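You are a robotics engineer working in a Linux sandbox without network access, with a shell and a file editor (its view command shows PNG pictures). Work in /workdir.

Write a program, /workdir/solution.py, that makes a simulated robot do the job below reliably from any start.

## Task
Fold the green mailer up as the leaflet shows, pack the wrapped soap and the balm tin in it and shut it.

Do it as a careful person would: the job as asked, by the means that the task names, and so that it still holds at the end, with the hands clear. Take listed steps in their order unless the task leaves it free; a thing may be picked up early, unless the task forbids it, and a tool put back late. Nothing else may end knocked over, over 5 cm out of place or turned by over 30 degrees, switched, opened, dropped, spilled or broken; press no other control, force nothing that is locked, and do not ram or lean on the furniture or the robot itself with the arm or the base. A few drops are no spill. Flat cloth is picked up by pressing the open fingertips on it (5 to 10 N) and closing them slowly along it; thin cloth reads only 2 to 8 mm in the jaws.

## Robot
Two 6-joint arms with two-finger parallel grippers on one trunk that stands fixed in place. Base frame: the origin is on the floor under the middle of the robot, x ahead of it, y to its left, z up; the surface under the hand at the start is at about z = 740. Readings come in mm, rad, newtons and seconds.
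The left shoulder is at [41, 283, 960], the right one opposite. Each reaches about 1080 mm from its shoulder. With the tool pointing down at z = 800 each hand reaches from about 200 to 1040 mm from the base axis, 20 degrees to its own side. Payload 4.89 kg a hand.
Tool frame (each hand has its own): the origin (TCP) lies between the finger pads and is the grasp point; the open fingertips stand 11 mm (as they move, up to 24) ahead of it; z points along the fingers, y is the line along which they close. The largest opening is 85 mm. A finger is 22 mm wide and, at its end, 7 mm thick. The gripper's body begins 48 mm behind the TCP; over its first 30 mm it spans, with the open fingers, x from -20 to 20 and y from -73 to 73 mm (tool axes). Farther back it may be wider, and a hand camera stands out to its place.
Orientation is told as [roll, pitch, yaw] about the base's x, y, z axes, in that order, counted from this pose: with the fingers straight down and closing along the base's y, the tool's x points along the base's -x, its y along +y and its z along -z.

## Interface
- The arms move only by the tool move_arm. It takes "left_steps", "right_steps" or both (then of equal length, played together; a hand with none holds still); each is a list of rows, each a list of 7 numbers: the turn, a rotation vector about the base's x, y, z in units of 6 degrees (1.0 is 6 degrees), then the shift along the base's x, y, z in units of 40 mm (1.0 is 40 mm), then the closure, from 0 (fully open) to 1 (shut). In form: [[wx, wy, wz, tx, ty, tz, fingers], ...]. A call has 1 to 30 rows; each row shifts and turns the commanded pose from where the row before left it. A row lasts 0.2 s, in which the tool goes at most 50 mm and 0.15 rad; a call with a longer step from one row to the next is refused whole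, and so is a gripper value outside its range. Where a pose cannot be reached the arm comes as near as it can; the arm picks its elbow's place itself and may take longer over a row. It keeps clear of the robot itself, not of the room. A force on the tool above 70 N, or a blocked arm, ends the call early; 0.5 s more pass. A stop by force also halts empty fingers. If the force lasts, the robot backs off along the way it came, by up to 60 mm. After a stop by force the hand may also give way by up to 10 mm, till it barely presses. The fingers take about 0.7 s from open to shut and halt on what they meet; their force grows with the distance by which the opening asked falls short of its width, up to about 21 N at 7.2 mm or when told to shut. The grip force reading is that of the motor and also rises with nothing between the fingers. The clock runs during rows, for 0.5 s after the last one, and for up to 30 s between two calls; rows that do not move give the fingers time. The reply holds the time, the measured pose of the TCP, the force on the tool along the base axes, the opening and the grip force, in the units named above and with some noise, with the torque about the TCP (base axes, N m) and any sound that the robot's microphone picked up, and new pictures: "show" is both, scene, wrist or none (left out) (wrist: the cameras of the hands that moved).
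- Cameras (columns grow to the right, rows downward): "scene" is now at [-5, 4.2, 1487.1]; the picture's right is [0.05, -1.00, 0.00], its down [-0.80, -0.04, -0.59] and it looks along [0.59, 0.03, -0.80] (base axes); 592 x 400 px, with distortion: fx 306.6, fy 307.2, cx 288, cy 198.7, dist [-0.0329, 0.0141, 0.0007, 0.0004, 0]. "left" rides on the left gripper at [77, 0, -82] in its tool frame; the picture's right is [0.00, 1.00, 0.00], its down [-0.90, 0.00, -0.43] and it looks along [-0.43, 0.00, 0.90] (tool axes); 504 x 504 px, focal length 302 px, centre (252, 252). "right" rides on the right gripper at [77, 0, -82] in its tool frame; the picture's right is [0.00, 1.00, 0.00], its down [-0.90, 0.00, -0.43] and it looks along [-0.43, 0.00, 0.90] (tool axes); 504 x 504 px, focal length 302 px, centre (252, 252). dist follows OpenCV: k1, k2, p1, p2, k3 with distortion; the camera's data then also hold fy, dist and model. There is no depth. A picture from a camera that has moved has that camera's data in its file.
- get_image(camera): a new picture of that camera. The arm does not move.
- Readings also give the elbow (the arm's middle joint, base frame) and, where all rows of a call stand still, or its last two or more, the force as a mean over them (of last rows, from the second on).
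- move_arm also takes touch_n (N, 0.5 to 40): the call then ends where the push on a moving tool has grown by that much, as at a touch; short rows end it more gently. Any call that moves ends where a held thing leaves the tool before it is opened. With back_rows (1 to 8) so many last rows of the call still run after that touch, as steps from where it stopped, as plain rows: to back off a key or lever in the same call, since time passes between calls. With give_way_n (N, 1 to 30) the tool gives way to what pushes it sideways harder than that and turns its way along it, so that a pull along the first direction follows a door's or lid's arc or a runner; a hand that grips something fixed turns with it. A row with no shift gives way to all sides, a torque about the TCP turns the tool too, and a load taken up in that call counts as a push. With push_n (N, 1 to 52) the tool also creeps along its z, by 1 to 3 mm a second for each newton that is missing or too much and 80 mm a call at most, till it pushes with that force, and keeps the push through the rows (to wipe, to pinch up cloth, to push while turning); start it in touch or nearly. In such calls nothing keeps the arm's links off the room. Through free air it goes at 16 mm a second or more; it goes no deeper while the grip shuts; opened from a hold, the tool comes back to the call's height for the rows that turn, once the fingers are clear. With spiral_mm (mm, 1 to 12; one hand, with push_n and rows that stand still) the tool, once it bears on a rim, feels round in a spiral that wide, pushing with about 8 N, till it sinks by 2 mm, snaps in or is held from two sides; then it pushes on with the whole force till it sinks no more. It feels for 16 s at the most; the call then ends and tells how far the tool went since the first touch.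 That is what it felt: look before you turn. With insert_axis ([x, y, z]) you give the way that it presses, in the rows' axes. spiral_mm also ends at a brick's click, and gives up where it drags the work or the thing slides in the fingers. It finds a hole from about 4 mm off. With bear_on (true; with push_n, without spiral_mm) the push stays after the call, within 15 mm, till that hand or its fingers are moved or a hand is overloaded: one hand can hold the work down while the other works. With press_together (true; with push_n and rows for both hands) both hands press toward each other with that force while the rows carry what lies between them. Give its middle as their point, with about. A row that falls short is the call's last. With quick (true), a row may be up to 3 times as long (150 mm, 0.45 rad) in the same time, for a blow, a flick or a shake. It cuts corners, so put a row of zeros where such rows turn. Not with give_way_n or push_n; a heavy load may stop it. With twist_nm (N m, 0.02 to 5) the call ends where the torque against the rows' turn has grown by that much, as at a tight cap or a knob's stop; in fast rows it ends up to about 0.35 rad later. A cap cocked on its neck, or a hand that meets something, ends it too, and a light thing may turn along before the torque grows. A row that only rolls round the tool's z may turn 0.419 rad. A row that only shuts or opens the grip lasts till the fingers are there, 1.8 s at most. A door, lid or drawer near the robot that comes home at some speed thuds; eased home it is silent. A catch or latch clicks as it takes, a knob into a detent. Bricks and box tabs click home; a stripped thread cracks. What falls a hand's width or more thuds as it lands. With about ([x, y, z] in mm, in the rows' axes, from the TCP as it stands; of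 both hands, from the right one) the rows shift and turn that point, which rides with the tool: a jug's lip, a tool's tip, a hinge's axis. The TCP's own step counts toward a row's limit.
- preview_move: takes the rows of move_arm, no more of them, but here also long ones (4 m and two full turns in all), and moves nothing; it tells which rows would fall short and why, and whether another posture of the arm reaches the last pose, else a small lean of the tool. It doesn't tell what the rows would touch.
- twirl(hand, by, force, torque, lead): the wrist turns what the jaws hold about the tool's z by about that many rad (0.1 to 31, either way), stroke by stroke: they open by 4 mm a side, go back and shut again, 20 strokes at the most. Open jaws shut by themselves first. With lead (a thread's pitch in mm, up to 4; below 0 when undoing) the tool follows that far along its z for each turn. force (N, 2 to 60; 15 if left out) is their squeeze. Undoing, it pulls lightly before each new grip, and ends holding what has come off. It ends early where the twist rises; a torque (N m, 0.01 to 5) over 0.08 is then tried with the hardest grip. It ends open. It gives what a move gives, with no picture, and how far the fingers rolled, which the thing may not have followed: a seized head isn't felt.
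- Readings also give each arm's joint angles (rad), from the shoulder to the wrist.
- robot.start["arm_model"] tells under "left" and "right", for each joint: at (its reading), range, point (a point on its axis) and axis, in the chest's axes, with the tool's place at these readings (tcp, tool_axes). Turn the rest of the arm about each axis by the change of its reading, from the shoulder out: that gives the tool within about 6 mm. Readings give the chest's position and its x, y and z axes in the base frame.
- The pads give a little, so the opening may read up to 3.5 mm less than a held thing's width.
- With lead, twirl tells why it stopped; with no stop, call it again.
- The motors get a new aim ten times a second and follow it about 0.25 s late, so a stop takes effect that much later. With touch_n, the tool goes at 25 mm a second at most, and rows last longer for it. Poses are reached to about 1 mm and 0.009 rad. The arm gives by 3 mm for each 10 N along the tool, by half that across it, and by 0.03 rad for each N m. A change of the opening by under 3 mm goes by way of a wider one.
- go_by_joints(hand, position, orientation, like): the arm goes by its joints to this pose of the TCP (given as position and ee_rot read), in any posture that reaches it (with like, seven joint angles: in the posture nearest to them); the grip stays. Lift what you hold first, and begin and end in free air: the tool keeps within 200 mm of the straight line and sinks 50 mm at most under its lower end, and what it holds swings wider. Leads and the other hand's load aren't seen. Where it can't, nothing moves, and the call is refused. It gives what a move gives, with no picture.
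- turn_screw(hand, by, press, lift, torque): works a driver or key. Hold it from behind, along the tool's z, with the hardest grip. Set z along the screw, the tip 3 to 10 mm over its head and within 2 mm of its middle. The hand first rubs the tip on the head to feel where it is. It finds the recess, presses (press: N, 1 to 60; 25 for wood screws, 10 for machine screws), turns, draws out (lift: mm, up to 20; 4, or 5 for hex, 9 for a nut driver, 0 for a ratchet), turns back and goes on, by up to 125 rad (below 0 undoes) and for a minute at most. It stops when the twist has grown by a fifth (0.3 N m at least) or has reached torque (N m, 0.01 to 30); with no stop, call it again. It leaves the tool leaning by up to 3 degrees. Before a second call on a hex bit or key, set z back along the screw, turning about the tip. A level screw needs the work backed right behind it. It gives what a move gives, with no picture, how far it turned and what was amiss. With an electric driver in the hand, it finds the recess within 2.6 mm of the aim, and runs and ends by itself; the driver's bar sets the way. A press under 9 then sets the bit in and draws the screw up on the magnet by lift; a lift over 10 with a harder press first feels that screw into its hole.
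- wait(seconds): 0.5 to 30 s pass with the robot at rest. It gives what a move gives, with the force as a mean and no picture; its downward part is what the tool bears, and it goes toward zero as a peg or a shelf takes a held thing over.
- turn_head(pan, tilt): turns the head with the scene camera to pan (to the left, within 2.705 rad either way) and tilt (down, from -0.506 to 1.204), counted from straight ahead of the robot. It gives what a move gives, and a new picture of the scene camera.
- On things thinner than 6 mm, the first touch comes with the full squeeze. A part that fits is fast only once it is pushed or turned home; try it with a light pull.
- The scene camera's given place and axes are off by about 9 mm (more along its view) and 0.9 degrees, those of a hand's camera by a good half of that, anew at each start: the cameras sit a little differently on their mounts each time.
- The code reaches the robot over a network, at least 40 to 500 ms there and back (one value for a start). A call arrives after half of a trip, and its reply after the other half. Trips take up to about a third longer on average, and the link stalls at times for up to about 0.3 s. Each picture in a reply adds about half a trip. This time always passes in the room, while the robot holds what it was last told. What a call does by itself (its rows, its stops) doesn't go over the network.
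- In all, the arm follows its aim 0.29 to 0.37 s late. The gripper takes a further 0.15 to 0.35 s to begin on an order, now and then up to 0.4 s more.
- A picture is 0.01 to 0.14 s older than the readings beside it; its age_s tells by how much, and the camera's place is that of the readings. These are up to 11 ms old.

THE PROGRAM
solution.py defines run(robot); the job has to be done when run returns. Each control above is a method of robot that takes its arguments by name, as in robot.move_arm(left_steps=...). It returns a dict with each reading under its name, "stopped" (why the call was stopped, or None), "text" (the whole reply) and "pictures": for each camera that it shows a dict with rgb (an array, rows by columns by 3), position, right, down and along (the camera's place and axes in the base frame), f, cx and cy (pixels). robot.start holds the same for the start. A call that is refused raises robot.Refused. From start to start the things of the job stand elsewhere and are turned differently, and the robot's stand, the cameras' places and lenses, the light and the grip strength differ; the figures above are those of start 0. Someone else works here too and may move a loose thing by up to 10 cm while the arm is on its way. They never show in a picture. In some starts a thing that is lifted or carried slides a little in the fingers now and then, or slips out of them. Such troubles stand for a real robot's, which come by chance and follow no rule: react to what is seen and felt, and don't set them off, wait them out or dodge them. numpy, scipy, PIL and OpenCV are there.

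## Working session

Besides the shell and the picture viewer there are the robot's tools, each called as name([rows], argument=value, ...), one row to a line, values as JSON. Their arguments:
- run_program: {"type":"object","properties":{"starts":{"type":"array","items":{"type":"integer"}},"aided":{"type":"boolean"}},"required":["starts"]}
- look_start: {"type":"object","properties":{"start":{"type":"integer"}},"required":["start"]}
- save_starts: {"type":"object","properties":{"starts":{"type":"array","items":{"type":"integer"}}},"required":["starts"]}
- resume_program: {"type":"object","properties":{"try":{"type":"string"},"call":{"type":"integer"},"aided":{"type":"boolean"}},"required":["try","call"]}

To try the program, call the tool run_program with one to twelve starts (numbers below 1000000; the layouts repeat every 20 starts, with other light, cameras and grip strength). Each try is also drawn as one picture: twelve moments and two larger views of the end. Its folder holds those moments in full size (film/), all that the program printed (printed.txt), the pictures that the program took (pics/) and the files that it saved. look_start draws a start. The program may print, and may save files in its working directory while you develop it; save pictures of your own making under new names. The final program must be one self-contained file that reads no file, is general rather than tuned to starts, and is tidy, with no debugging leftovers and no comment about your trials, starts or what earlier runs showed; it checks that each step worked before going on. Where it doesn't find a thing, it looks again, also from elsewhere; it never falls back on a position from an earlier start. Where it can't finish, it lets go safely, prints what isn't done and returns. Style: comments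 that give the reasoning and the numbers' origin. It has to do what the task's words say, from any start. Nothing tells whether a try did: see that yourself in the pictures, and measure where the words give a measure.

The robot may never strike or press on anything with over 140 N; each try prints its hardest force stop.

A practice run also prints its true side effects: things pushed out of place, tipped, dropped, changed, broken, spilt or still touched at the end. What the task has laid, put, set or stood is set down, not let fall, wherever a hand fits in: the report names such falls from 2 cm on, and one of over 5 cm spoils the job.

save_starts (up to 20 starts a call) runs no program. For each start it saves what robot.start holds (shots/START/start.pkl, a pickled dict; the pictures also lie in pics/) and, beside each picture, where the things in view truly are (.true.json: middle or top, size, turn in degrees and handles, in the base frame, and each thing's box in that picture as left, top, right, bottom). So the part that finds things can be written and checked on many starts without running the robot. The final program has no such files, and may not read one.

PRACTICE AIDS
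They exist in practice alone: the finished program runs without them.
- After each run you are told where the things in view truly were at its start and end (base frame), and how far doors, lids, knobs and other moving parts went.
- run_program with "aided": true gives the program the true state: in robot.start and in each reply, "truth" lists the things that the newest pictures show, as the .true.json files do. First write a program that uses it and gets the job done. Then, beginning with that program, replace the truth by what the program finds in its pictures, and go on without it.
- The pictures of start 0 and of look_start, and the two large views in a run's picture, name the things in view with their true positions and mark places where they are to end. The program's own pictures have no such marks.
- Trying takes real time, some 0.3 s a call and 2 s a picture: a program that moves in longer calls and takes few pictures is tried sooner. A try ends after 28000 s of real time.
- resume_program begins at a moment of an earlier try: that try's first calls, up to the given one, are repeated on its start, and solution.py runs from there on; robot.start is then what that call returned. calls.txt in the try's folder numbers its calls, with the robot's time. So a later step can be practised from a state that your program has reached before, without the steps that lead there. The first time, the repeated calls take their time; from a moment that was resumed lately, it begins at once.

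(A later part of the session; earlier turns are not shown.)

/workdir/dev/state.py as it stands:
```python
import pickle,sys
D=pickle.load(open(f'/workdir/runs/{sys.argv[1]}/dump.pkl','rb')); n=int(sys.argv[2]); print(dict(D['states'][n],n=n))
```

```bash
cd /workdir; sed -n 380,700p dev/src/d_*.py
```

```text
        raise Failed('the holding hand does not bear on the mailer')

    def hold_floor(self, side):
        touch = touching((40, 0, CARD / 2), (0, 0, 1), 90, (21, -7))          # leaning clear of the flap
        self.go(side, [touch + pose(25, -12, 90)])
        self.press(side, touch)

    def leave_floor(self, side):
        self.go(side, [self.at(side) + pose(25, -12, 90), pose(185, -20, 110, 90, (10, 0))])

    def hold_wall(self, side):
        """Pinch a finished side wall near its front and bear down a little, which also keeps the box from turning."""
        def astride(y, z, gap):
            return pose(88.2, y, z, 0, (0, -32), gap)
        if self.at(side)[2] < 30:                            # still astride it from locking
            self.go(side, [astride(15, 15, 14), astride(-25, 42, 20)], 8)
        else:
            self.go(side, [astride(-60, 95, 30)], rest=1)
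            self.go(side, [astride(-25, 42, 30)], 15)
        self.go(side, [astride(-25, 42, 0)], rest=2)
        self.go(side, [astride(-25, 36, 0)], 3)
        if not 3 < self.arms.opening(side) < 11:
            raise Failed('the side wall is not between the jaws')

    def leave_wall(self, side):
        here = raised(self.at(side), 1)
        self.go(side, [here, with_gap(here, 24)], 6, rest=2)
        self.go(side, [with_gap(here, 24) + pose(0, -30, 85 - here[2])], 20)

    # ------------------------------------------------------------ leaflet 2: front and back wall

    def lift_edge(self, side, crease, outward, width, turn, angle):
        """Bend a flat panel up far enough for a finger to get under it.

        No finger fits under card that lies on the table.  So the side of the pad is pushed 3.5 mm
        into the panel's free edge, at table level, and takes it up by friction round the crease.
        """
        crease, outward = np.array(crease, float), np.array(outward, float)

        def at(reach, z):
            return pose(*(crease + outward * (reach + 11.0)), z + 0.4, turn, -2.0 * outward)
        self.go(side, [at(width + 7, z) for z in (55, 25, 12, 6)])
        self.go(side, [at(width + 6, 0), at(width + 3, -1.5), at(width - 3.5, -1.5)], 2.2, rest=1)
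        self.go(side, [at((width - 3.5) * cos(a), (width - 2) * sin(a) - 1.0) for a in range(5, angle + 1, 10)], 14)
        self.go(side, [at(*ray(width + 8, angle - 6)), at(width + 8, width + 8)])

    def loosen_ends(self):
        """Lift the front wall and the tuck flap off the table, with the holder in line with the push.

        The left hand takes the front wall: the right arm, folded so tightly, would judder on the table.
        """
        touch = touching((0, 25, CARD / 2), (0, 0, 1), 90, (25, 0))
        for side, view, name, edge in ((LEFT, FRONT_VIEW, 'front', ((20, -56), (0, -1), 63, 0, 55)),
                                       (RIGHT, FLAP_VIEW, 'flap', ((20, 229.5), (0, 1), 59, 0, 65))):
            self.look(side, view + pose(70, 0, 40))
            self.go(-side, [touch + pose(40, 0, 90)])
            self.press(-side, touch)
            self.look(side, view)
            self.attempt(lambda: self.lift_edge(side, *edge), side, view, {name: 24}, 15)
            self.go(-side, [touch + pose(40, 0, 90)])
        self.press(LEFT, touching((140, 0, CARD / 2), (0, 0, 1), 90, (30, 0)))
        self.look(RIGHT, FLAP_VIEW)

    def pull_up_back(self):
        """Stand the tuck flap up with one finger, pinch it and swing lid and back wall up as one."""
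        def jaws(far_finger, gap, lean=0.0):
            return pose(-20, *(far_finger - ray(gap / 2, -lean)), 90, (0, lean), gap)

        def on_flap(wall, lid=6):
            flap = max(88, wall * 0.75 + 52)
            return jaws((56, 0.75) + ray(64.2, wall) + ray(109.3, wall + lid) + ray(35, flap), 0, min(0, 90 - flap))
        self.go(RIGHT, [jaws((290, 55), 50)], rest=1)
        scoop = [(289, 13), *((229.5, -20) + ray(59, a) for a in (35, 48, 60, 70)), (234.5, 36)]
        self.go(RIGHT, [jaws(point, 50) for point in scoop], 10)
        self.go(RIGHT, [on_flap(0, 0)], 5, rest=3)
        self.go(RIGHT, [on_flap(a) for a in np.linspace(0, 108, 10)], 30, rest=5)
        self.go(RIGHT, [on_flap(a) for a in (96, 84, 72, 60)], 30)       # to where it will spring back
        self.go(RIGHT, [with_gap(on_flap(60), 50)], rest=2)
        self.go(RIGHT, [raised(with_gap(on_flap(60), 50), 45), pose(-20, 210, 235, 90)])

    def crease_back(self):
        """Push the raised lid forward from behind, slide down to the back wall and press that to 160 degrees.

        The fingertips rise on the arc of the lid's edge and 25 mm under it: if that edge caught where the
        fingers widen, the lid would buckle.
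        """
        arc = [pose(-20, y, z, 90, (0, lean)) for y, z, lean in ((242, 97, 2), (194, 113, 10), (140, 130, 10))]
        over = [on_back(-20, *at) for at in ((90, 150), (105, 150), (120, 145), (130, 110), (136, 55))]
        self.go(RIGHT, arc[:1])
        self.go(RIGHT, arc[1:] + over, 25)
        self.go(RIGHT, [on_back(-20, 162, 52)], 4, rest=15)
        self.go(RIGHT, [pose(-20, 40, 62, 90, (0, 15)), pose(20, 120, 70, 90, (10, 15)),
                        pose(220, 190, 90, 90, (10, 0))], 30)

    def fold_back(self):
        if self.folds.get('back', 0) < 35:
            self.go(RIGHT, [FLAP_VIEW])
            self.pull_up_back()
        else:
            self.go(RIGHT, [pose(220, 245, 100, 90)])
        self.crease_back()

    def fold_front(self):
        """Get the fingertips under the lifted front wall and push it over to 160 degrees."""
        lean = (0, -30)

        def on_wall(a):
            return touching((-32, -56 - 50 * cos(a), 0.75 + 50 * sin(a)), (0, -sin(a), -cos(a)), 0, lean)
        self.go(RIGHT, [pose(170, -130, 80, 30), pose(0, -140, 40, 0, (0, -10)), pose(-32, -136, 9, 0, lean)])
        self.go(RIGHT, [pose(-32, y, z, 0, lean) for y, z in ((-118, 9), (-92, 32), (-66, 42))]
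                + [on_wall(a) for a in (115, 135, 162)], 12, rest=15)
        self.go(RIGHT, [on_wall(115), pose(-32, -75, 50, 0, lean), pose(40, -110, 90, 0, (0, -20))], 30)

    def raise_long_walls(self):
        self.loosen_ends()
        # Pressed that far, a wall bends its ears back a little on the side panels.
        self.folds.update({f'{hand} back ear': -20 for hand in HANDS.values()})
        self.attempt(self.fold_back, RIGHT, SIDE_VIEW, {'back': 90}, 75)
        self.folds.update({f'{hand} front ear': -11 for hand in HANDS.values()})
        self.attempt(self.fold_front, RIGHT, FRONT_VIEW, {'front': 87}, 75)

    # ------------------------------------------------------------ leaflet 3: the ears

    def fold_ears(self, side):
        """Sweep each ear in at its foot, where the push hardly tips its wall, and hold it at 168 degrees."""
        for end in (1, -1):
            def on_ear(a, lean, z=12):
                point = (88.4 + 38 * cos(a), end * (56 - 38 * sin(a)), z)
                return touching(point, (sin(a), end * cos(a), 0), 0, lean)
            inside = (25, -20 if end > 0 else 0)             # at the back, lean away from the lid
            self.go(side, [pose(185, end * 60, 60, 0, (45, 0)), pose(170, end * 90, 40, 0, (45, 0)),
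                           pose(128, end * 92, 20, 0, (45, 0))])
            self.go(side, [on_ear(0, (45, 0), 18), on_ear(30, (45, 0), 15), on_ear(60, (45, -10)),
                           on_ear(90, (40, -20)), *(on_ear(a, inside) for a in (115, 140, 168))], 15, rest=12)
            self.go(side, [*(on_ear(a, inside) for a in (140, 115, 85)), pose(170, end * 15, 30, 0, (45, -5))], 30)

    def turn_in_ears(self):
        self.hold_floor(RIGHT)
        self.go(LEFT, [raised(self.at(LEFT), 20), pose(200, 0, 80, 90, (20, 0))])
        for side in (LEFT, RIGHT):
            self.look(side, SIDE_VIEW)
            ears = {f'{HANDS[side]} {end} ear': 90 for end in ('back', 'front')}
            self.attempt(lambda: self.fold_ears(side), side, SIDE_VIEW, ears, 70)
            if side == LEFT:
                self.leave_floor(RIGHT)
                self.hold_floor(LEFT)
        self.right_long_walls()

    def right_long_walls(self):
        """Work on the ears leaves both long walls leaning out, which lifts the ears into the ridges' way."""
        behind = pose(40, 120, 150, 90, (0, 10))
        self.go(RIGHT, [pose(200, 130, 140, 90), behind])
        self.go(RIGHT, [on_back(40, 89.5, 150)], 12, rest=3)
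        self.go(RIGHT, [behind, pose(200, 130, 140, 90)])
        before = pose(50, -95, 45, 0, (0, -20))
        self.go(RIGHT, [pose(190, -95, 100, 30), before])
        self.go(RIGHT, [touching((50, -52.5, 45), (0, -1, 0), 0, (0, -20))], 10, rest=3)
        self.go(RIGHT, [before, pose(170, -90, 90)])
        self.folds.update(front=88, back=88)

    # ------------------------------------------------------------ leaflet 4 and 5: the side walls

    def raise_outer_wall(self, side):
        """From under the lifted inner wall, push the side upright; it springs back to about 40 degrees."""
        def on_inner(outer, inner, lean):
            x, z = (90.7, 0.75) + ray(69, outer) + ray(36, outer + inner)
            normal_x, normal_z = ray(1, outer + inner - 90)
            return touching((x, 0, z), (normal_x, 0, normal_z), 0, (lean, -outer / 12))
        self.go(side, [pose(245, 0, 60, 30, (25, 0)), pose(245, 0, 35, 0, (35, 0)), pose(232, 0, 7, 0, (45, 0))])
        self.go(side, [pose(205, 0, 12, 0, (45, 0)), on_inner(0, 52, 45), on_inner(15, 55, 45), on_inner(30, 55, 45),
                       on_inner(45, 55, 40), on_inner(60, 58, 35), on_inner(72, 62, 30), on_inner(82, 68, 25)],
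                12, rest=5)
        self.go(side, [on_inner(60, 45, 35), pose(185, 0, 75, 0, (40, -5))], 30)

    def roll_in(self, side):
        """With the jaws astride the side, one finger stands the outer wall up and the other curls the inner one in."""
        def astride(inner, outer, y=0, lean=-13):
            span = np.subtract(inner, outer)
            x, z = np.add(inner, outer) / 2
            return pose(x, y, z, 0, (np.degrees(np.arctan2(span[1], -span[0])), lean), np.hypot(*span))
        self.go(side, [astride((190, 94), (230, 58))])
        self.go(side, [astride((135, 94), (175, 58)), astride((95, 99), (135, 60)), astride((70, 97), (108, 56)),
                       astride((55, 88), (92.5, 54))], 10)
        self.go(side, [astride((52, 70), (92.5, 54)), astride((58, 50), (92.5, 46), 5, -22)], 6)
        self.go(side, [astride((70, 37), (92.5, 37), 10, -32), astride((82.5, 28), (92.5, 28), 15, -32)], 3)

    def lock(self, side):
        """Press the ridge flat with the palm till both tabs click, which takes 25 to 40 N.

        A full pinch brings the tabs over their slots, but only while the ridge bears little; and the
        load reaches the ridge only once the pinch on the 6.5 mm wall is eased.  So the two alternate.
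        Leaning 32 degrees keeps the fingertips off the floor.
        """
        def astride(z, gap):
            return pose(88.2, 15, z, 0, (0, -32), gap)
        self.arms.clicks = 0
        self.go(side, [astride(8, 6)], 3, rest=2)
        for newtons, gap in 3 * ((5, 0), (30, 0), (42, 6), (46, 0), (44, 6), (5, 6)):
            deeper = (newtons - self.arms.force(side)[2]) / 3.0      # the arm gives 1 mm for about 3 N
            with suppress(Stopped):                                  # the ridge may drop with a jolt
                self.go(side, [astride(self.arms.aim[side][2] - self.table - deeper, gap)], 3, rest=4)
            if self.arms.clicks >= 2:
                self.folds.update({f'{HANDS[side]} {part}': 90 for part in ('outer wall', 'ridge', 'inner wall')})
                return
        raise Failed(f'the tabs of the {HANDS[side]} wall did not click')

    def close_sides(self):
        for side in (RIGHT, LEFT):
            self.look(side, SIDE_VIEW)
            self.attempt(lambda: self.lift_edge(side, (159.7, 0), (1, 0), 62, 90, 65),
                         side, SIDE_VIEW, {HANDS[side] + ' inner wall': 24}, 15)
            self.raise_outer_wall(side)
            self.roll_in(side)
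            self.lock(side)
            if side == RIGHT:
                self.hold_wall(RIGHT)
                self.leave_floor(LEFT)
        for side in (LEFT, RIGHT):
            self.leave_wall(side)
            self.look(side, BOX_VIEW)
            self.go(side, [BESIDE_BOX])

    # ------------------------------------------------------------ leaflet 6 and 7: the lid

    def fold_wing(self, side):
        """Sweep a wing round from behind, low on the lid, and hold it at 170 degrees; it then stays at 95."""
        upright = 56 + 112 * cos(self.folds['back'])

        def on_wing(a, lean, reach=42):
            hinge = upright + np.interp(a, (0, 30, 90, 150), (0, -10, -4, 6))      # the lid gives to the push
            return touching((82.5 + reach * cos(a), hinge - reach * sin(a), 112), (sin(a), cos(a), 0), 0, lean)
        self.go(side, [pose(170, -10, 140, 0, (10, -5)), pose(180, 20, 130, 0, (55, 0)),
                       pose(175, 100, 115, 0, (55, 0)), pose(126, 100, 112, 0, (55, 0))])
        self.go(side, [on_wing(0, (55, 5)), on_wing(30, (55, 0)), on_wing(60, (50, -15)), on_wing(90, (42, -30)),
                       on_wing(115, (30, -42)), on_wing(140, (20, -50)), on_wing(170, (12, -52))], 12, rest=12)
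        self.go(side, [on_wing(140, (20, -50), 50), pose(65, -15, 118, 0, (8, -38))], 25)

    def fold_wings(self):
        self.look(RIGHT, BOX_VIEW)
        self.hold_wall(LEFT)
        for side in (RIGHT, LEFT):
            self.look(side, BOX_VIEW)
            self.attempt(lambda: self.fold_wing(side), side, BOX_VIEW, {HANDS[side] + ' wing': 95}, 83)
            if side == RIGHT:
                self.hold_wall(RIGHT)
                self.leave_wall(LEFT)

    def tuck_lid(self):
        """The near fingertip steers the flap inside the front wall; the far one then presses the lid down."""
        hinge, gap = np.array([55.0, 65.0]), 50.0

        def jaws(near_finger, lean):
            return pose(20, *(near_finger + ray(gap / 2, -lean)), 90, (0, lean), gap)

        def on_flap(lid, flap, lean):
            edge = 7.0 if lid + flap + lean < 90 else 0.0    # the tip rolls from its outer edge to its inner
            point = hinge + ray(109.3, 90 + lid) + ray(41 + edge, 90 + lid + flap) + ray(CARD / 2, lid + flap)
            return jaws(point + ray(edge, -lean), lean)

        def on_lid(lid, lean):
            return jaws(hinge + ray(62, 90 + lid) + ray(CARD / 2, lid) - ray(gap, -lean), lean)
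        way = [on_flap(*a) for a in ((0, 45, 12), (15, 62, 10), (28, 85, 0), (40, 105, -18), (50, 113, -33),
                                     (62, 113, -26))]
        self.go(RIGHT, [pose(150, -20, 200, 45, (20, -15)), pose(120, 70, 235, 90, (10, 5), gap),
                        way[0] + pose(0, 50, 0)])
        self.go(RIGHT, way, 8)
        self.go(RIGHT, [on_lid(70, -14), on_lid(80, 0), on_lid(91, 8)], 4, rest=20)
        self.go(RIGHT, [raised(on_lid(91, 8), 60), pose(110, -40, 190, 45, (0, -20), gap)], 20)

    def shut(self):
        # The holder presses on the left wall's outer edge, where the wing passes it by.
        touch = pose(96.5, -18, 68.5, 90, (13, -32))
        self.go(LEFT, [touch + pose(25, -40, 40), touch + pose(8, 0, 20)])
        self.press(LEFT, touch)
        self.leave_wall(RIGHT)
        self.look(RIGHT, BOX_VIEW)
        self.folds['flap'] = 88                              # it will be hidden; a lid that is not tucked springs up
        self.attempt(self.tuck_lid, RIGHT, BOX_VIEW, {'lid': 90}, 80)
        self.go(LEFT, [self.at(LEFT) + pose(3, 0, 12), touch + pose(40, -20, 60)], 10)
        self.withdraw(LEFT)
        # The lid's edge may have come to rest on the holder's fingertip, so press it level with the walls.
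        self.look(RIGHT, BOX_VIEW)
        level = touching((0, -30, 64), (0, 0, 1), 0, (0, -10))
        self.go(RIGHT, [raised(level, 20)], 20)
        self.go(RIGHT, [level], 3, rest=5)
        self.go(RIGHT, [raised(level, 30)], 10)
        self.look(RIGHT, BOX_VIEW, {'lid': 90})
        if self.folds['lid'] < 80:
            raise Failed('the lid sprang open again')
        self.withdraw(RIGHT)

    def give_up(self):
        """Set down what is still held, let go of the card and take the hands away."""
        for side in HANDS:
            with suppress(Failed, self.robot.Refused):
                if side in self.carried and self.holds(side, self.carried[side]):
                    self.arms.touch(side, [raised(self.arms.aim[side], self.table - self.arms.aim[side][2])], 4.0)
                self.back_out(side)
                self.withdraw(side)


def run(robot):
    job = Job(robot)
    steps = [('find the mailer', job.calibrate), ('lay it ready', job.arrange),
             ('raise the front and back wall', job.raise_long_walls), ('turn in the ears', job.turn_in_ears),
             ('fold and lock the side walls', job.close_sides), ('pack the tin and the soap', job.fill),
             ('fold the wings', job.fold_wings), ('shut the lid', job.shut)]
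    for done, (_, step) in enumerate(steps):
        try:
            step()
        except (Failed, robot.Refused) as why:
            print(f'Stopped, as {why}.  Not done: ' + ', '.join(name for name, _ in steps[done:]) + '.')
            return job.give_up()
    print('The mailer is folded, packed and shut.')
```

```bash
cd /workdir; cat dev/brief.sh; cat dev/dbg.py | head -120; wc -l runs/038_start306/log.txt; grep -n "raise_outer_wall\|roll_in\|lock\|hold_wall\|leave_floor" runs/038_start306/log.txt | head -40
```

```text
# last lines and notable events of each start of the latest (or given) run
cd /workdir; date; n=${2:-$(ls runs | tail -1 | cut -d_ -f1)}
for d in runs/${n}_*; do echo "== $d"; grep -E '!!' $d/log.txt | grep -v 'changed by\|stops so far' | cut -c1-100 | uniq -c | head -8; grep -vE ': *$|^ +[~^]+$|^    |!!' $d/log.txt | sed 's/ [0-9.]*s$//' | tail -${1:-5} | cut -c1-170; done
# ---- debugging aids (never in the final program)
import sys, pickle, time, traceback
np.set_printoptions(suppress=True, precision=1, linewidth=200)
SHORT={'front wall':'F','back wall':'B','lid':'L','tuck flap':'T','left front ear':'lfe','right front ear':'rfe','left back ear':'lbe','right back ear':'rbe',
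 'left outer wall':'lo','left wall top':'lt','left inner wall':'li','right outer wall':'ro','right wall top':'rt','right inner wall':'ri','left lid wing':'lw','right lid wing':'rw'}
MINE={{'front wall':'front','back wall':'back','tuck flap':'flap'}.get(k,k.replace('wall top','ridge').replace('lid wing','wing')):v for k,v in SHORT.items()}
_log=open('log.txt','w')
def log(*a): print(*a,file=_log,flush=True)
def truth(r): return {SHORT.get(t['name'][13:],t['name']):t for t in r.get('truth') or []}
ii=lambda v,f='%.0f':','.join(f%x for x in v).replace('-0,','0,')
FIX=False
class Counted:
    """Logs each call with the step that made it, and keeps the job's state at each call for resuming."""
    def __init__(s,robot): s.r=robot; s.n=0; s.seen={}; s.job=None; s.T={}; s.states={}; s.fits=[]; s.said={}
    def __getattr__(s,k):
        if k.startswith('__') or k=='r': raise AttributeError(k)
        v=getattr(s.r,k)
        if k not in ('move_arm','wait','get_image','turn_head','go_by_joints'): return v
        def call(**kw):
            r=v(**kw); s.n+=1; job=s.job; T=s.T=truth(r)
            if k in ('move_arm','wait'):
                fr=[f for f in traceback.extract_stack() if hasattr(Job,f.name) and f.name not in ('go','run')]
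                A=job.arms; A.reply=r; f=job.box or Frame(0,0,0,0); m=T.get('green mailer')
                ch={k:T[k]['now'] for k in SHORT.values() if k in T and abs(T[k]['now']-s.seen.get(k,0))>1.5}; s.seen.update(ch)
                o=f"#{s.n} t{r['clock']:.0f} {fr[-1].name if fr else ''}: "+' '.join(f"{HANDS[h][0].upper()}f[{ii(A.force(h)@f.axes)}]" for h in HANDS if np.linalg.norm(A.force(h))>1.7)
                if m and job.box:
                    e=np.r_[f.from_base(m['centre'])-(0,0,1),wrapped(m['yaw']-f.yaw),m['tilt']]
                    if np.abs(e).max()>1.5: o+=f" box[{ii(e)}]"
                o+=' '+' '.join(f'{k}={v:.0f}' for k,v in ch.items())
                for h in HANDS:
                    e=A.measured(h,A.aim[h][6])-A.aim[h]; e[6]=A.opening(h)-A.aim[h][6]
                    if HANDS[h]+'_steps' in kw and ((np.linalg.norm(A.force(h))<2 and np.abs(e[:6]).max()>5) or abs(e[6])>2.5): o+=f' AIM{HANDS[h][0]}[{ii(e)}]'
                    elif k=='wait' and np.abs(e[:3]).max()>1: o+=f' lag{HANDS[h][0]}[{ii(e[:3],"%.1f")}]'
                if type(s.r).__name__=='Mock':
                    M=s.r; o+='  | '+' '.join(f'{k}:{v:.0f}' for k,v in M.touch.items() if '_' in k or 'soap' in k or 'tin' in k)+' '+' '.join(f'!{k}:{v:.0f}' for k,v in sorted(M.near.items(),key=lambda x:x[1])[:3]); M.touch={}; M.near={}
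                log(o)
                for l in r['text'].split('\n'):
                    if not l.startswith(('left_','right_','left j','right j','chest','head','clock','taken')) and l.strip() and 'stops so far' not in l: log('  !!',l[:130].replace('; the commanded pose is now the measured one',''))
            s.states[s.n]=dict(aim={h:a.tolist() for h,a in job.arms.aim.items()},table=float(job.table),box=job.box and [*job.box.origin.tolist(),float(job.box.yaw)],
                folds={k:float(v) for k,v in job.folds.items()},mounts={k:v.tolist() for k,v in job.mounts.items()},places={t.name:p.tolist() for t,p in job.places.items()})
            return r
        return call
_fit=fit
def fit(pictures,frame,folds,calibrate=False):
    t=time.process_time(); box,out,n=_fit(pictures,frame,folds,calibrate); c=DBG; T=c.T; m=T.get('green mailer')
    o=f'  FIT{len(c.fits)} n={n} moved[{ii(frame.from_base(box.origin)[:2],"%.1f")};{wrapped(box.yaw-frame.yaw):.1f}]'
    if m: e=np.r_[box.from_base(m['centre'])[:2],wrapped(m['yaw']-box.yaw)]; o+=f' err[{ii(e,"%.1f")}]'
    o+=' '+' '.join(f"{MINE[k]}={v:.0f}"+(f"({T[MINE[k]]['now']:.0f})" if MINE[k] in T and abs(T[MINE[k]]['now']-v)>3 else '') for k,v in out.items() if abs(v-c.said.get(k,-99))>6 or (MINE[k] in T and abs(T[MINE[k]]['now']-v)>8))
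    c.said.update({k:v for k,v in out.items() if abs(v-c.said.get(k,-99))>6})
    if calibrate: o+=f' table {box.origin[2]:.1f} '+' '.join(f'{k}[{ii(v,"%.1f")}]' for k,v in c.job.mounts.items())
    log(o,f'{time.process_time()-t:.1f}s')
    c.fits.append(dict(call=c.n,pics=[(p.camera,{**p.data,'rgb':cv2.imencode('.png',p.data['rgb'])[1]},p.mount.copy()) for p in pictures],frame=[*frame.origin,frame.yaw],folds=dict(folds),truth=T,calibrate=calibrate,out=([*box.origin,box.yaw],out,n)))
    if FIX and m and len(pictures)>1 and not calibrate:
        if np.abs(e).max()>2.5: log('  FIXED pose'); box=Frame(*m['centre'][:2],box.origin[2],m['yaw'])
        out={k:T[MINE[k]]['now'] if MINE[k] in T else v for k,v in out.items()}; n=max(n,100)
    return box,out,n
_find_thing=find_thing
def find_thing(picture,thing,z,near=None,*a):
    r=_find_thing(picture,thing,z,near,*a); t=DBG.T.get(thing.name)
    log(f'  {thing.name} by {picture.camera}: {r}'+(f" true {t['centre']} {t['yaw']} tilt {t['tilt']}" if t else ''))
    return r
def make(robot,state=None):
    global DBG
    DBG=Counted(robot); job=DBG.job=Job(DBG)
    if state:
        DBG.n=state['n']; job.arms.aim={h:np.array(a) for h,a in state['aim'].items()}; job.table=state['table']; job.box=state['box'] and Frame(*state['box']); job.folds=state['folds']
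        job.mounts={k:np.array(v) for k,v in state['mounts'].items()}; job.places={t:np.array(state['places'][t.name]) for t in (SOAP,TIN) if t.name in state['places']}
    return job
def guarded(robot,work,state=None):
    job=make(robot,state)
    try: work(job); log('DONE')
    except Exception: log(traceback.format_exc()[-600:])
    pickle.dump(dict(states=DBG.states,fits=DBG.fits),open('dump.pkl','wb'))



_run=run
def whole(robot):
    global DBG, Job
    DBG=Counted(robot); init=Job.__init__
    def made(s,r): init(s,r); DBG.job=s
    Job.__init__=made; gu=Job.give_up
    def give(s): log('GIVE UP',traceback.format_exc()[-500:]); gu(s)
    Job.give_up=give
    try: _run(DBG); log('END')
    except Exception: log(traceback.format_exc()[-600:])
    pickle.dump(dict(states=DBG.states,fits=DBG.fits),open('dump.pkl','wb'))

219 runs/038_start306/log.txt
141:#148 t292 leave_floor:  
169:#180 t360 raise_outer_wall: Lf[-4,1,20] 
170:#181 t366 raise_outer_wall: Lf[-4,1,21] ro=83 rt=10 ri=55
171:#182 t368 raise_outer_wall: Lf[-5,0,22] ro=41 rt=1 ri=28
172:#183 t370 roll_in: Lf[-2,2,21] 
173:#184 t374 roll_in: Lf[-4,1,22] ro=90 rt=11 ri=55
174:#185 t377 roll_in: Lf[-4,2,22] ro=89 rt=8 ri=118
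175:#186 t380 roll_in: Lf[0,-1,4] rbe=90 rt=36 ri=127 AIMr[1,2,0,0,0,0,14]
177:#187 t382 roll_in: Lf[-3,0,22] Rf[-2,1,-0] box[2,-1,0,0,0] ro=90 rt=45
178:#188 t385 lock: Lf[-4,2,22] Rf[4,-1,12] box[2,-1,0,0,0] rt=55 ri=125
179:#189 t386 lock: Lf[-4,1,22] Rf[4,0,8] box[2,-1,0,0,0]  AIMr[0,-2,3,0,0,0,6]
180:#190 t388 lock: Lf[-3,2,21] Rf[4,-1,24] box[2,-1,0,0,0] rt=68 ri=112 AIMr[0,-2,8,0,0,0,6]
181:#191 t390 lock: Lf[-3,2,21] Rf[3,-2,32] box[2,-1,0,0,0] rt=88 ri=92
183:#192 t394 hold_wall: Lf[-3,1,22] box[2,-1,0,0,0] 
184:#193 t396 hold_wall: Lf[-3,1,22] Rf[4,0,1] box[2,-1,0,0,0]  AIMr[0,-1,-1,0,0,0,7]
185:#194 t398 hold_wall: Lf[-3,1,22] Rf[4,-1,15] box[2,-1,0,0,0]  AIMr[0,-1,5,0,0,0,7]
186:#195 t400 leave_floor: Rf[3,-2,16] box[2,-1,0,0,0] 
195:#206 t415 raise_outer_wall: Rf[2,0,10] 
196:#207 t421 raise_outer_wall: Rf[2,0,12] box[-2,1,0,0,0] lo=85 lt=10 li=52
197:#208 t423 raise_outer_wall: Rf[4,-1,11] box[-2,1,0,0,0] lo=41 lt=1 li=26
198:#209 t424 roll_in: Rf[3,-2,14] box[-2,1,0,0,0] 
199:#210 t429 roll_in: Rf[2,1,9] box[-2,1,0,0,0] lbe=92 lo=90 lt=11 li=56
200:#211 t431 roll_in: Lf[0,-6,18] Rf[3,3,8] box[-2,1,0,0,0] lfe=108 lbe=119 lo=92 li=100
201:#212 t434 roll_in: Lf[14,-25,56] Rf[-4,8,3] box[-3,3,0,-1,0] lfe=103 lbe=111 lt=5 li=112 AIMl[-7,-11,27,0,0,4,24]
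202:#213 t435 lock: Lf[-5,0,0] Rf[3,1,2] box[0,5,0,-1,0] lfe=94 lbe=97 lt=9 li=125 AIMl[-5,-10,42,0,-1,4,20]
204:#214 t437 lock: Lf[-15,-2,1] Rf[15,1,10] box[2,5,0,-2,0] lfe=90 lbe=91 lo=90 lt=20 li=137 AIMr[2,-3,3,-1,-1,1,7]
```

```bash
cd /workdir; sed -n 128,219p runs/038_start306/log.txt | cut -c1-170
```

```text
#133 t256 press: Lf[1,-1,28] 
#134 t258 press: Lf[1,1,27] Rf[1,-3,22] F=85
#135 t259 turn_in_ears: Rf[0,-4,23] 
#136 t261 look: Rf[-1,-4,23] 
  FIT18 n=320 moved[-0.5,-1.2;-0.2] err[0.2,1.5,0.3] rbe=-19(-13) 0.4s
#139 t266 fold_ears: Lf[2,-1,-0] Rf[-1,-5,24] box[0,2,0,0,0] 
#140 t272 fold_ears: Rf[0,-4,24] box[0,2,0,0,0] B=78 lbe=160
#141 t274 fold_ears: Rf[1,-4,24] box[0,2,0,0,0] lbe=90
#142 t276 fold_ears: Rf[-1,-4,24] box[0,2,0,0,0] 
#143 t282 fold_ears: Rf[0,-4,24] box[0,2,0,0,0] F=80 lfe=165
#144 t284 fold_ears: Rf[1,-3,24] box[0,2,0,0,0] lfe=92
#145 t289 look: Rf[0,-3,24] box[0,2,0,0,0] 
  FIT19 n=327 moved[-0.0,0.5;0.1] err[0.2,1.0,0.2] F=80 lbe=90 B=79 lfe=90 0.3s
#148 t292 leave_floor:  
#149 t294 hold_floor:  
#150 t295 press:  
#151 t296 press: Lf[-2,-5,22] 
#152 t298 look: Lf[-2,-4,22] 
  FIT20 n=247 moved[2.2,1.4;0.2] err[-1.0,-0.3,-0.0] rbe=-13 0.2s
#155 t303 fold_ears: Lf[-2,-4,22] 
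#156 t309 fold_ears: Lf[-2,-4,22] rbe=165
#157 t311 fold_ears: Lf[-1,-4,22] rbe=93
#158 t313 fold_ears: Lf[-2,-4,21] 
#159 t319 fold_ears: Lf[-2,-3,22] rfe=162
#160 t321 fold_ears: Lf[-2,-3,22] rfe=91
#161 t326 look: Lf[-1,-3,22] 
  FIT21 n=269 moved[0.3,0.7;-0.1] err[-1.3,-1.1,0.1] rbe=93 rfe=91 0.3s
#164 t329 right_long_walls: Lf[0,-2,21] 
#165 t331 right_long_walls: Lf[-1,-2,21] B=88
#166 t333 right_long_walls: Lf[-3,-3,22] 
#167 t337 right_long_walls: Lf[-1,-2,21] 
#168 t339 right_long_walls: Lf[-2,5,21] Rf[2,-6,-0] box[-2,5,0,3,0] F=85
#169 t341 right_long_walls: Lf[-3,3,20] box[-2,5,0,3,0] F=84
#170 t345 look: Lf[-3,3,21] box[-2,5,0,3,0] 
  FIT22 n=278 moved[-1.2,5.4;3.3] err[-1.2,-0.5,-0.2] B=86 0.4s
#173 t347 lift_edge: Lf[-3,3,20] 
#174 t350 lift_edge: Lf[-3,4,21] Rf[13,0,4] 
#175 t352 lift_edge: Lf[-3,3,20] Rf[3,-1,5] rt=5 ri=60
#176 t353 lift_edge: Lf[-4,2,21] rt=0 ri=27
#177 t355 look: Lf[-4,1,22] 
  FIT23 n=271 moved[-1.0,-0.5;0.0] err[-0.2,-1.0,-0.3] T=54 ri=27 0.3s
#180 t360 raise_outer_wall: Lf[-4,1,20] 
#181 t366 raise_outer_wall: Lf[-4,1,21] ro=83 rt=10 ri=55
#182 t368 raise_outer_wall: Lf[-5,0,22] ro=41 rt=1 ri=28
#183 t370 roll_in: Lf[-2,2,21] 
#184 t374 roll_in: Lf[-4,1,22] ro=90 rt=11 ri=55
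#185 t377 roll_in: Lf[-4,2,22] ro=89 rt=8 ri=118
#186 t380 roll_in: Lf[0,-1,4] rbe=90 rt=36 ri=127 AIMr[1,2,0,0,0,0,14]
  !! stopped in row 10 (right hand): the held thing left the tool
#187 t382 roll_in: Lf[-3,0,22] Rf[-2,1,-0] box[2,-1,0,0,0] ro=90 rt=45
#188 t385 lock: Lf[-4,2,22] Rf[4,-1,12] box[2,-1,0,0,0] rt=55 ri=125
#189 t386 lock: Lf[-4,1,22] Rf[4,0,8] box[2,-1,0,0,0]  AIMr[0,-2,3,0,0,0,6]
#190 t388 lock: Lf[-3,2,21] Rf[4,-1,24] box[2,-1,0,0,0] rt=68 ri=112 AIMr[0,-2,8,0,0,0,6]
#191 t390 lock: Lf[-3,2,21] Rf[3,-2,32] box[2,-1,0,0,0] rt=88 ri=92
  !! heard: click, click
#192 t394 hold_wall: Lf[-3,1,22] box[2,-1,0,0,0] 
#193 t396 hold_wall: Lf[-3,1,22] Rf[4,0,1] box[2,-1,0,0,0]  AIMr[0,-1,-1,0,0,0,7]
#194 t398 hold_wall: Lf[-3,1,22] Rf[4,-1,15] box[2,-1,0,0,0]  AIMr[0,-1,5,0,0,0,7]
#195 t400 leave_floor: Rf[3,-2,16] box[2,-1,0,0,0] 
#196 t401 look: Rf[3,-2,14] box[2,-1,0,0,0] 
  FIT24 n=373 moved[1.3,-2.2;-0.5] err[-0.5,1.2,0.2] ri=94 ro=86(90) rt=90 0.2s
#199 t403 lift_edge: Rf[2,-1,12] 
#200 t406 lift_edge: Lf[-11,1,7] Rf[4,-3,16] 
#201 t408 lift_edge: Rf[4,-1,14] lt=10 li=56
#202 t409 lift_edge: Rf[4,-2,16] B=86 lt=0 li=26
#203 t411 look: Rf[4,-1,13] 
  FIT25 n=368 moved[1.1,0.3;-0.1] err[-0.6,0.9,0.3] rt=83(87) li=25 0.3s
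#206 t415 raise_outer_wall: Rf[2,0,10] 
#207 t421 raise_outer_wall: Rf[2,0,12] box[-2,1,0,0,0] lo=85 lt=10 li=52
#208 t423 raise_outer_wall: Rf[4,-1,11] box[-2,1,0,0,0] lo=41 lt=1 li=26
#209 t424 roll_in: Rf[3,-2,14] box[-2,1,0,0,0] 
#210 t429 roll_in: Rf[2,1,9] box[-2,1,0,0,0] lbe=92 lo=90 lt=11 li=56
#211 t431 roll_in: Lf[0,-6,18] Rf[3,3,8] box[-2,1,0,0,0] lfe=108 lbe=119 lo=92 li=100
#212 t434 roll_in: Lf[14,-25,56] Rf[-4,8,3] box[-3,3,0,-1,0] lfe=103 lbe=111 lt=5 li=112 AIMl[-7,-11,27,0,0,4,24]
#213 t435 lock: Lf[-5,0,0] Rf[3,1,2] box[0,5,0,-1,0] lfe=94 lbe=97 lt=9 li=125 AIMl[-5,-10,42,0,-1,4,20]
  !! stopped in row 4 (left hand): the force on the tool passed its limit at 73 N (the readings are from after the stop); the commanded
#214 t437 lock: Lf[-15,-2,1] Rf[15,1,10] box[2,5,0,-2,0] lfe=90 lbe=91 lo=90 lt=20 li=137 AIMr[2,-3,3,-1,-1,1,7]
GIVE UP ~~~^^^^^^^^^^^^^^^^^^^^^^^^^^^^^^^^^^
  File "solution.py", line 620, in go
    self.arms.move({side: self.in_base(side, poses)}, step, rest)
    ~~~~~~~~~~~~~~^^^^^^^^^^^^^^^^^^^^^^^^^^^^^^^^^^^^^^^^^^^^^^^
  File "solution.py", line 572, in move
    raise Stopped('a move was cut short: ' + why)
<run_path>.Stopped: a move was cut short: stopped in row 4 (left hand): the force on the tool passed its limit at 73 N (the readings are from after the stop); the command

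#215 t438 back_out: Rf[4,1,8] box[-3,3,0,-1,0] lt=10 li=121
#216 t440 back_out: Rf[2,0,9] box[-5,1,0,1,0] lo=51 lt=7 li=76
#217 t444 withdraw: Rf[1,0,10] box[-5,1,0,0,0] 
#218 t446 back_out:  box[-5,0,0,0,0] 
#219 t448 back_out:  box[-5,0,0,0,0] 
#220 t451 withdraw: Rf[2,0,-0] box[-5,0,0,0,0] 
END
```

```bash
cd /workdir; for d in runs/038_* runs/029_*; do echo "== $d"; grep -E "roll_in" $d/log.txt | awk '{n++; k=(n-1)%5; print}' | grep -E "lfe|lbe|rfe|rbe" | cut -c1-150; done
```

```text
== runs/038_start301
#191 t435 roll_in: Lf[0,-2,4] rfe=90 rt=45 ri=128
#217 t494 roll_in: Rf[-1,0,5] lbe=90 lo=90 lt=38 li=131 AIMl[-4,-4,3,0,0,0,3]
== runs/038_start306
#186 t380 roll_in: Lf[0,-1,4] rbe=90 rt=36 ri=127 AIMr[1,2,0,0,0,0,14]
#210 t429 roll_in: Rf[2,1,9] box[-2,1,0,0,0] lbe=92 lo=90 lt=11 li=56
#211 t431 roll_in: Lf[0,-6,18] Rf[3,3,8] box[-2,1,0,0,0] lfe=108 lbe=119 lo=92 li=100
#212 t434 roll_in: Lf[14,-25,56] Rf[-4,8,3] box[-3,3,0,-1,0] lfe=103 lbe=111 lt=5 li=112 AIMl[-7,-11,27,0,0,4,24]
== runs/038_start307
#170 t376 roll_in: Lf[0,0,3] Rf[-1,0,-2] rfe=90 ro=90 rt=45 ri=128
#197 t435 roll_in: Rf[0,2,0] lfe=90 lo=90 lt=47 li=128
== runs/038_start310
#163 t342 roll_in: Lf[-1,2,23] Rf[-3,-1,1] rfe=90 ro=90 rt=45 ri=130
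== runs/038_start311
#179 t353 roll_in: Lf[0,-1,3] Rf[1,0,2] rfe=90 rt=46 ri=128
#205 t405 roll_in: Rf[1,-6,20] lfe=90 lo=87 lt=10 li=119
== runs/038_start312
#176 t368 roll_in: Lf[-1,1,17] rfe=89 ro=86 rt=9 ri=120
#202 t424 roll_in: Lf[-1,0,-2] Rf[2,0,2] lfe=90 lt=14 li=140 AIMl[-5,-7,10,0,2,1,11]
== runs/038_start314
#190 t408 roll_in: Lf[-2,1,19] rfe=89 ro=87 rt=10 ri=120
#215 t462 roll_in: Lf[3,-2,2] Rf[0,2,4] lfe=90 lbe=90 lt=45 li=129
== runs/038_start315
#186 t393 roll_in: Lf[-4,0,17] Rf[-2,-2,2] rbe=90 rt=45 ri=129
#208 t438 roll_in: Lf[-3,0,1] Rf[1,0,5] lbe=96 lo=91 lt=12 li=56
#209 t440 roll_in: Lf[-3,-1,3] Rf[1,1,1] lfe=101 lbe=114 lt=2 li=113 AIMl[-3,-2,8,0,2,3,-3]
#210 t442 roll_in: Rf[0,1,5] lfe=92 lbe=92 lt=9 li=117 AIMr[0,0,2,0,0,0,7]
#211 t445 roll_in: Lf[2,-1,-0] Rf[-1,1,10] box[-2,-2,0,0,0] lfe=90 lbe=90 lt=44 li=130
== runs/038_start317
== runs/038_start332
#177 t436 roll_in: Lf[0,0,2] Rf[-2,0,-1] rfe=90 rbe=90 rt=45 ri=128
#203 t500 roll_in:  lfe=90 lbe=90 lt=38 li=129 AIMl[0,-2,0,0,0,0,9]
== runs/029_start20
#190 t398 roll_in: Lf[-3,-1,20] Rf[1,0,2] rbe=96 ri=114
#191 t401 roll_in: Lf[0,0,2] rfe=90 rbe=90 rt=44 ri=129
#217 t454 roll_in: Rf[-1,0,2] lfe=90 lt=43 li=130
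== runs/029_start21
#177 t398 roll_in: Lf[-1,-2,21] Rf[-2,0,2] rfe=90 rt=44 ri=130
#202 t455 roll_in:  lfe=90 lbe=90 lt=46 li=128
== runs/029_start27
#169 t347 roll_in: Lf[-1,-1,3] rbe=95 rt=10 ri=111 AIMr[-1,1,2,0,1,0,3]
#170 t349 roll_in: Lf[-4,1,24] rbe=91 ri=116
#171 t352 roll_in: Lf[0,0,2] rfe=90 rt=46 ri=128
#196 t404 roll_in:  box[1,3,0,0,0] lfe=90 lo=90 lt=40 li=130
== runs/029_start29
== runs/029_start30
#163 t342 roll_in: Lf[-1,-1,4] rfe=90 ro=90 rt=43 ri=130
#189 t398 roll_in: Rf[0,0,2] lfe=90 lt=45 li=129
== runs/029_start31
#169 t383 roll_in: Lf[-3,-1,20] rfe=91 ro=86 rt=9 ri=118
#195 t444 roll_in:  lfe=90 lbe=90 lo=90 lt=35 li=129 AIMl[1,0,1,0,0,0,15]
== runs/029_start33
#177 t363 roll_in: Lf[-1,0,4] Rf[-1,-1,1] rfe=90 rbe=90 ro=90 rt=45 ri=128
== runs/029_start34
#185 t382 roll_in: Lf[0,-1,3] rfe=90 rbe=90 ro=90 rt=43 ri=130
#211 t436 roll_in: Lf[0,-1,3] Rf[2,-2,13] lfe=90 lo=90 lt=45 li=129
== runs/029_start35
#201 t440 roll_in: Rf[-2,1,2] lfe=90 lt=43 li=129
== runs/029_start36
#183 t392 roll_in: Lf[-1,-1,3] box[-2,0,0,0,0] rbe=93 rt=8 ri=109
#184 t394 roll_in: Lf[-7,-2,24] rbe=91 ro=88 ri=116 AIMr[-1,0,0,0,0,0,3]
#185 t397 roll_in: Lf[1,0,4] rfe=90 ro=90 rt=42 ri=130
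== runs/029_start37
#177 t361 roll_in: Lf[-4,0,20] Rf[4,-2,4] rfe=90 ro=90 rt=51 ri=127
#202 t414 roll_in:  lfe=90 lt=47 li=128
== runs/029_start66
#193 t409 roll_in: Lf[-1,-1,20] Rf[-1,-1,1] rfe=89 ro=86 rt=11 ri=120
#218 t465 roll_in: Rf[-1,-1,3] box[-1,2,0,0,0] lfe=90 lt=33 li=132 AIMl[1,-1,2,0,0,0,13]
```

```bash
cd /workdir; for s in 312 315 317; do echo "== $s"; grep -E "roll_in|lock|!!" runs/038_start$s/log.txt | grep -v 'changed by' | tail -22 | cut -c1-140; done; python3 dev/state.py 038_start306 208 | cut -c1-300
```

```text
== 312
#174 t361 roll_in: Lf[-1,0,18] 
#175 t365 roll_in: Lf[-1,1,18] ro=90 rt=12 ri=50
#176 t368 roll_in: Lf[-1,1,17] rfe=89 ro=86 rt=9 ri=120
#177 t371 roll_in: Lf[0,2,17] Rf[-3,-2,2] ro=90 rt=49 ri=128
#178 t373 lock: Lf[0,1,17] Rf[-4,-1,10] rt=67 ri=113
#179 t375 lock: Lf[0,1,17] Rf[-5,-1,8] rt=71 ri=109 AIMr[-1,0,1,0,0,0,6]
#180 t377 lock: Lf[1,2,17] Rf[-3,-2,21] rt=73 ri=107 AIMr[-1,0,9,0,0,0,6]
#181 t379 lock: Lf[2,2,16] Rf[-4,-3,35] rt=93 ri=88
  !! heard: click, click
#199 t416 roll_in: Rf[0,1,13] 
#200 t420 roll_in: Lf[-2,0,-0] Rf[0,0,10] lo=90 lt=13 li=53
#201 t422 roll_in: Lf[0,1,2] Rf[2,-1,12] lt=10 li=117
#202 t424 roll_in: Lf[-1,0,-2] Rf[2,0,2] lfe=90 lt=14 li=140 AIMl[-5,-7,10,0,2,1,11]
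  !! stopped in row 6 (left hand): the held thing left the tool
#203 t425 roll_in: Lf[-4,-2,6] Rf[7,2,8] box[-1,2,0,0,0] lt=46 li=129 AIMr[2,-2,5,-1,-1,1,7]
#204 t427 lock: Rf[1,0,2] box[-2,2,2,0,1] lt=52 li=126 AIMl[-1,2,8,0,0,0,1]
  !! stopped in row 7 (left hand): the held thing left the tool
#205 t430 lock: Lf[-4,-2,5] Rf[3,4,11] box[-1,2,0,-1,0] lt=55 li=124 AIMr[2,-1,5,0,-1,1,7]
#206 t432 lock: Lf[-5,-1,6] Rf[4,4,11] box[-1,2,0,-1,0]  AIMl[0,2,4,0,0,0,7]
#207 t434 lock: Lf[-8,-3,22] Rf[4,4,10] box[-1,2,0,-1,0]  AIMl[1,2,12,0,0,0,7]
#208 t436 lock: Lf[-7,-5,28] Rf[4,5,10] box[-1,2,0,-1,0] lt=94 li=85
  !! heard: click, click
== 315
#183 t382 roll_in: Lf[-3,1,16] 
#184 t387 roll_in: Lf[-3,0,16] ro=90 rt=14 ri=53
#185 t390 roll_in: Lf[-4,1,18] Rf[-1,-2,0] F=84 rt=10 ri=116
#186 t393 roll_in: Lf[-4,0,17] Rf[-2,-2,2] rbe=90 rt=45 ri=129
#187 t396 lock: Lf[-2,1,16] Rf[0,3,14] rfe=90 rt=64 ri=116
#188 t398 lock: Lf[-3,1,17] Rf[0,0,8] rt=68 ri=112 AIMr[1,0,0,0,0,0,7]
#189 t400 lock: Lf[-2,1,16] Rf[0,-2,24] rt=88 ri=92 AIMr[0,0,6,0,1,0,7]
  !! heard: click, click
#207 t434 roll_in: Rf[0,2,4] box[-2,-1,0,0,0] 
#208 t438 roll_in: Lf[-3,0,1] Rf[1,0,5] lbe=96 lo=91 lt=12 li=56
#209 t440 roll_in: Lf[-3,-1,3] Rf[1,1,1] lfe=101 lbe=114 lt=2 li=113 AIMl[-3,-2,8,0,2,3,-3]
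  !! stopped in row 6 (left hand): the held thing left the tool
#210 t442 roll_in: Rf[0,1,5] lfe=92 lbe=92 lt=9 li=117 AIMr[0,0,2,0,0,0,7]
#211 t445 roll_in: Lf[2,-1,-0] Rf[-1,1,10] box[-2,-2,0,0,0] lfe=90 lbe=90 lt=44 li=130
#212 t448 lock: Lf[-1,-2,10] Rf[0,0,6] box[-1,-2,0,0,0] lt=80 li=100
#213 t450 lock: Lf[-2,-3,7] Rf[1,1,6] box[-1,-2,0,0,0] lt=83 li=97 AIMl[0,1,1,0,0,0,6]
#214 t452 lock: Lf[-4,-5,22] Rf[1,1,5] box[-1,-2,0,-1,0]  AIMl[0,1,8,0,0,0,6]
#215 t455 lock: Lf[-4,-3,33] Rf[1,2,5] box[-1,-2,0,-1,0] lt=94 li=87
  !! heard: click, click
== 317
#179 t378 roll_in: Lf[-2,-1,21] Rf[4,1,3] box[3,2,0,0,0] 
#180 t381 lock: Lf[-2,0,22] Rf[7,0,11] box[3,2,0,0,0] rt=57 ri=122
#181 t383 lock: Lf[-3,-1,22] Rf[10,0,6] box[3,2,0,0,0]  AIMr[1,-3,2,0,0,0,6]
#182 t385 lock: Lf[-3,0,22] Rf[11,1,26] box[3,2,0,0,0] rt=63 ri=117 AIMr[0,-3,9,0,0,0,6]
#183 t387 lock: Lf[-3,0,21] Rf[5,4,37] box[3,2,0,0,0] rt=72 ri=106 AIMr[0,-2,13,0,1,0,3]
#184 t389 lock: Lf[-3,1,21] Rf[5,1,44] box[3,2,0,0,0]  AIMr[-1,-2,16,0,1,0,8]
#185 t392 lock: Lf[-3,1,21] Rf[8,-2,39] box[3,2,0,0,0] rt=85 ri=94
#186 t394 lock: Lf[-3,0,21] Rf[5,-1,15] box[3,2,0,0,0] 
#187 t396 lock: Lf[-4,1,22] Rf[6,0,9] box[2,2,0,0,0] rfe=90 AIMr[0,-2,2,0,1,0,6]
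#188 t398 lock: Lf[-4,1,21] Rf[7,-2,24] F=84 rt=88 ri=93 AIMr[0,-2,8,0,1,0,6]
  !! heard: click, click
#206 t432 roll_in: Rf[2,-1,14] 
#207 t437 roll_in: Rf[2,1,8] lo=90 lt=12 li=55
#208 t439 roll_in: Rf[1,1,8] lt=10 li=118
#209 t442 roll_in:  lt=45 li=127
  !! stopped in row 10 (left hand): the held thing left the tool
#210 t445 roll_in: Rf[0,0,10] lt=49 AIMr[0,0,4,0,-1,0,7]
#211 t447 lock: Lf[-4,0,8] Rf[0,1,9] lt=53 li=125
#212 t450 lock: Lf[-4,0,8] Rf[1,0,9]  AIMl[0,1,4,0,0,0,6]
#213 t452 lock: Lf[-10,-1,25] Rf[2,0,9] lt=56 AIMl[0,1,11,0,0,0,6]
#214 t454 lock: Lf[-5,-1,30] Rf[2,0,9] lfe=90 lt=91 li=89
  !! heard: click, click
{'aim': {-1: [524.5877348617074, 60.320084646446965, 815.3001830804551, 1.707184055287854, -6.189443626053522, 39.833287431492586, 0.0], 1: [510.52525672190063, -211.31190320249777, 776.3001830804551, 2.2862948658238906, -31.97452691336057, -1.2765690998847272, 0.0]}, 'table': 740.3001830804551, 'bo
```

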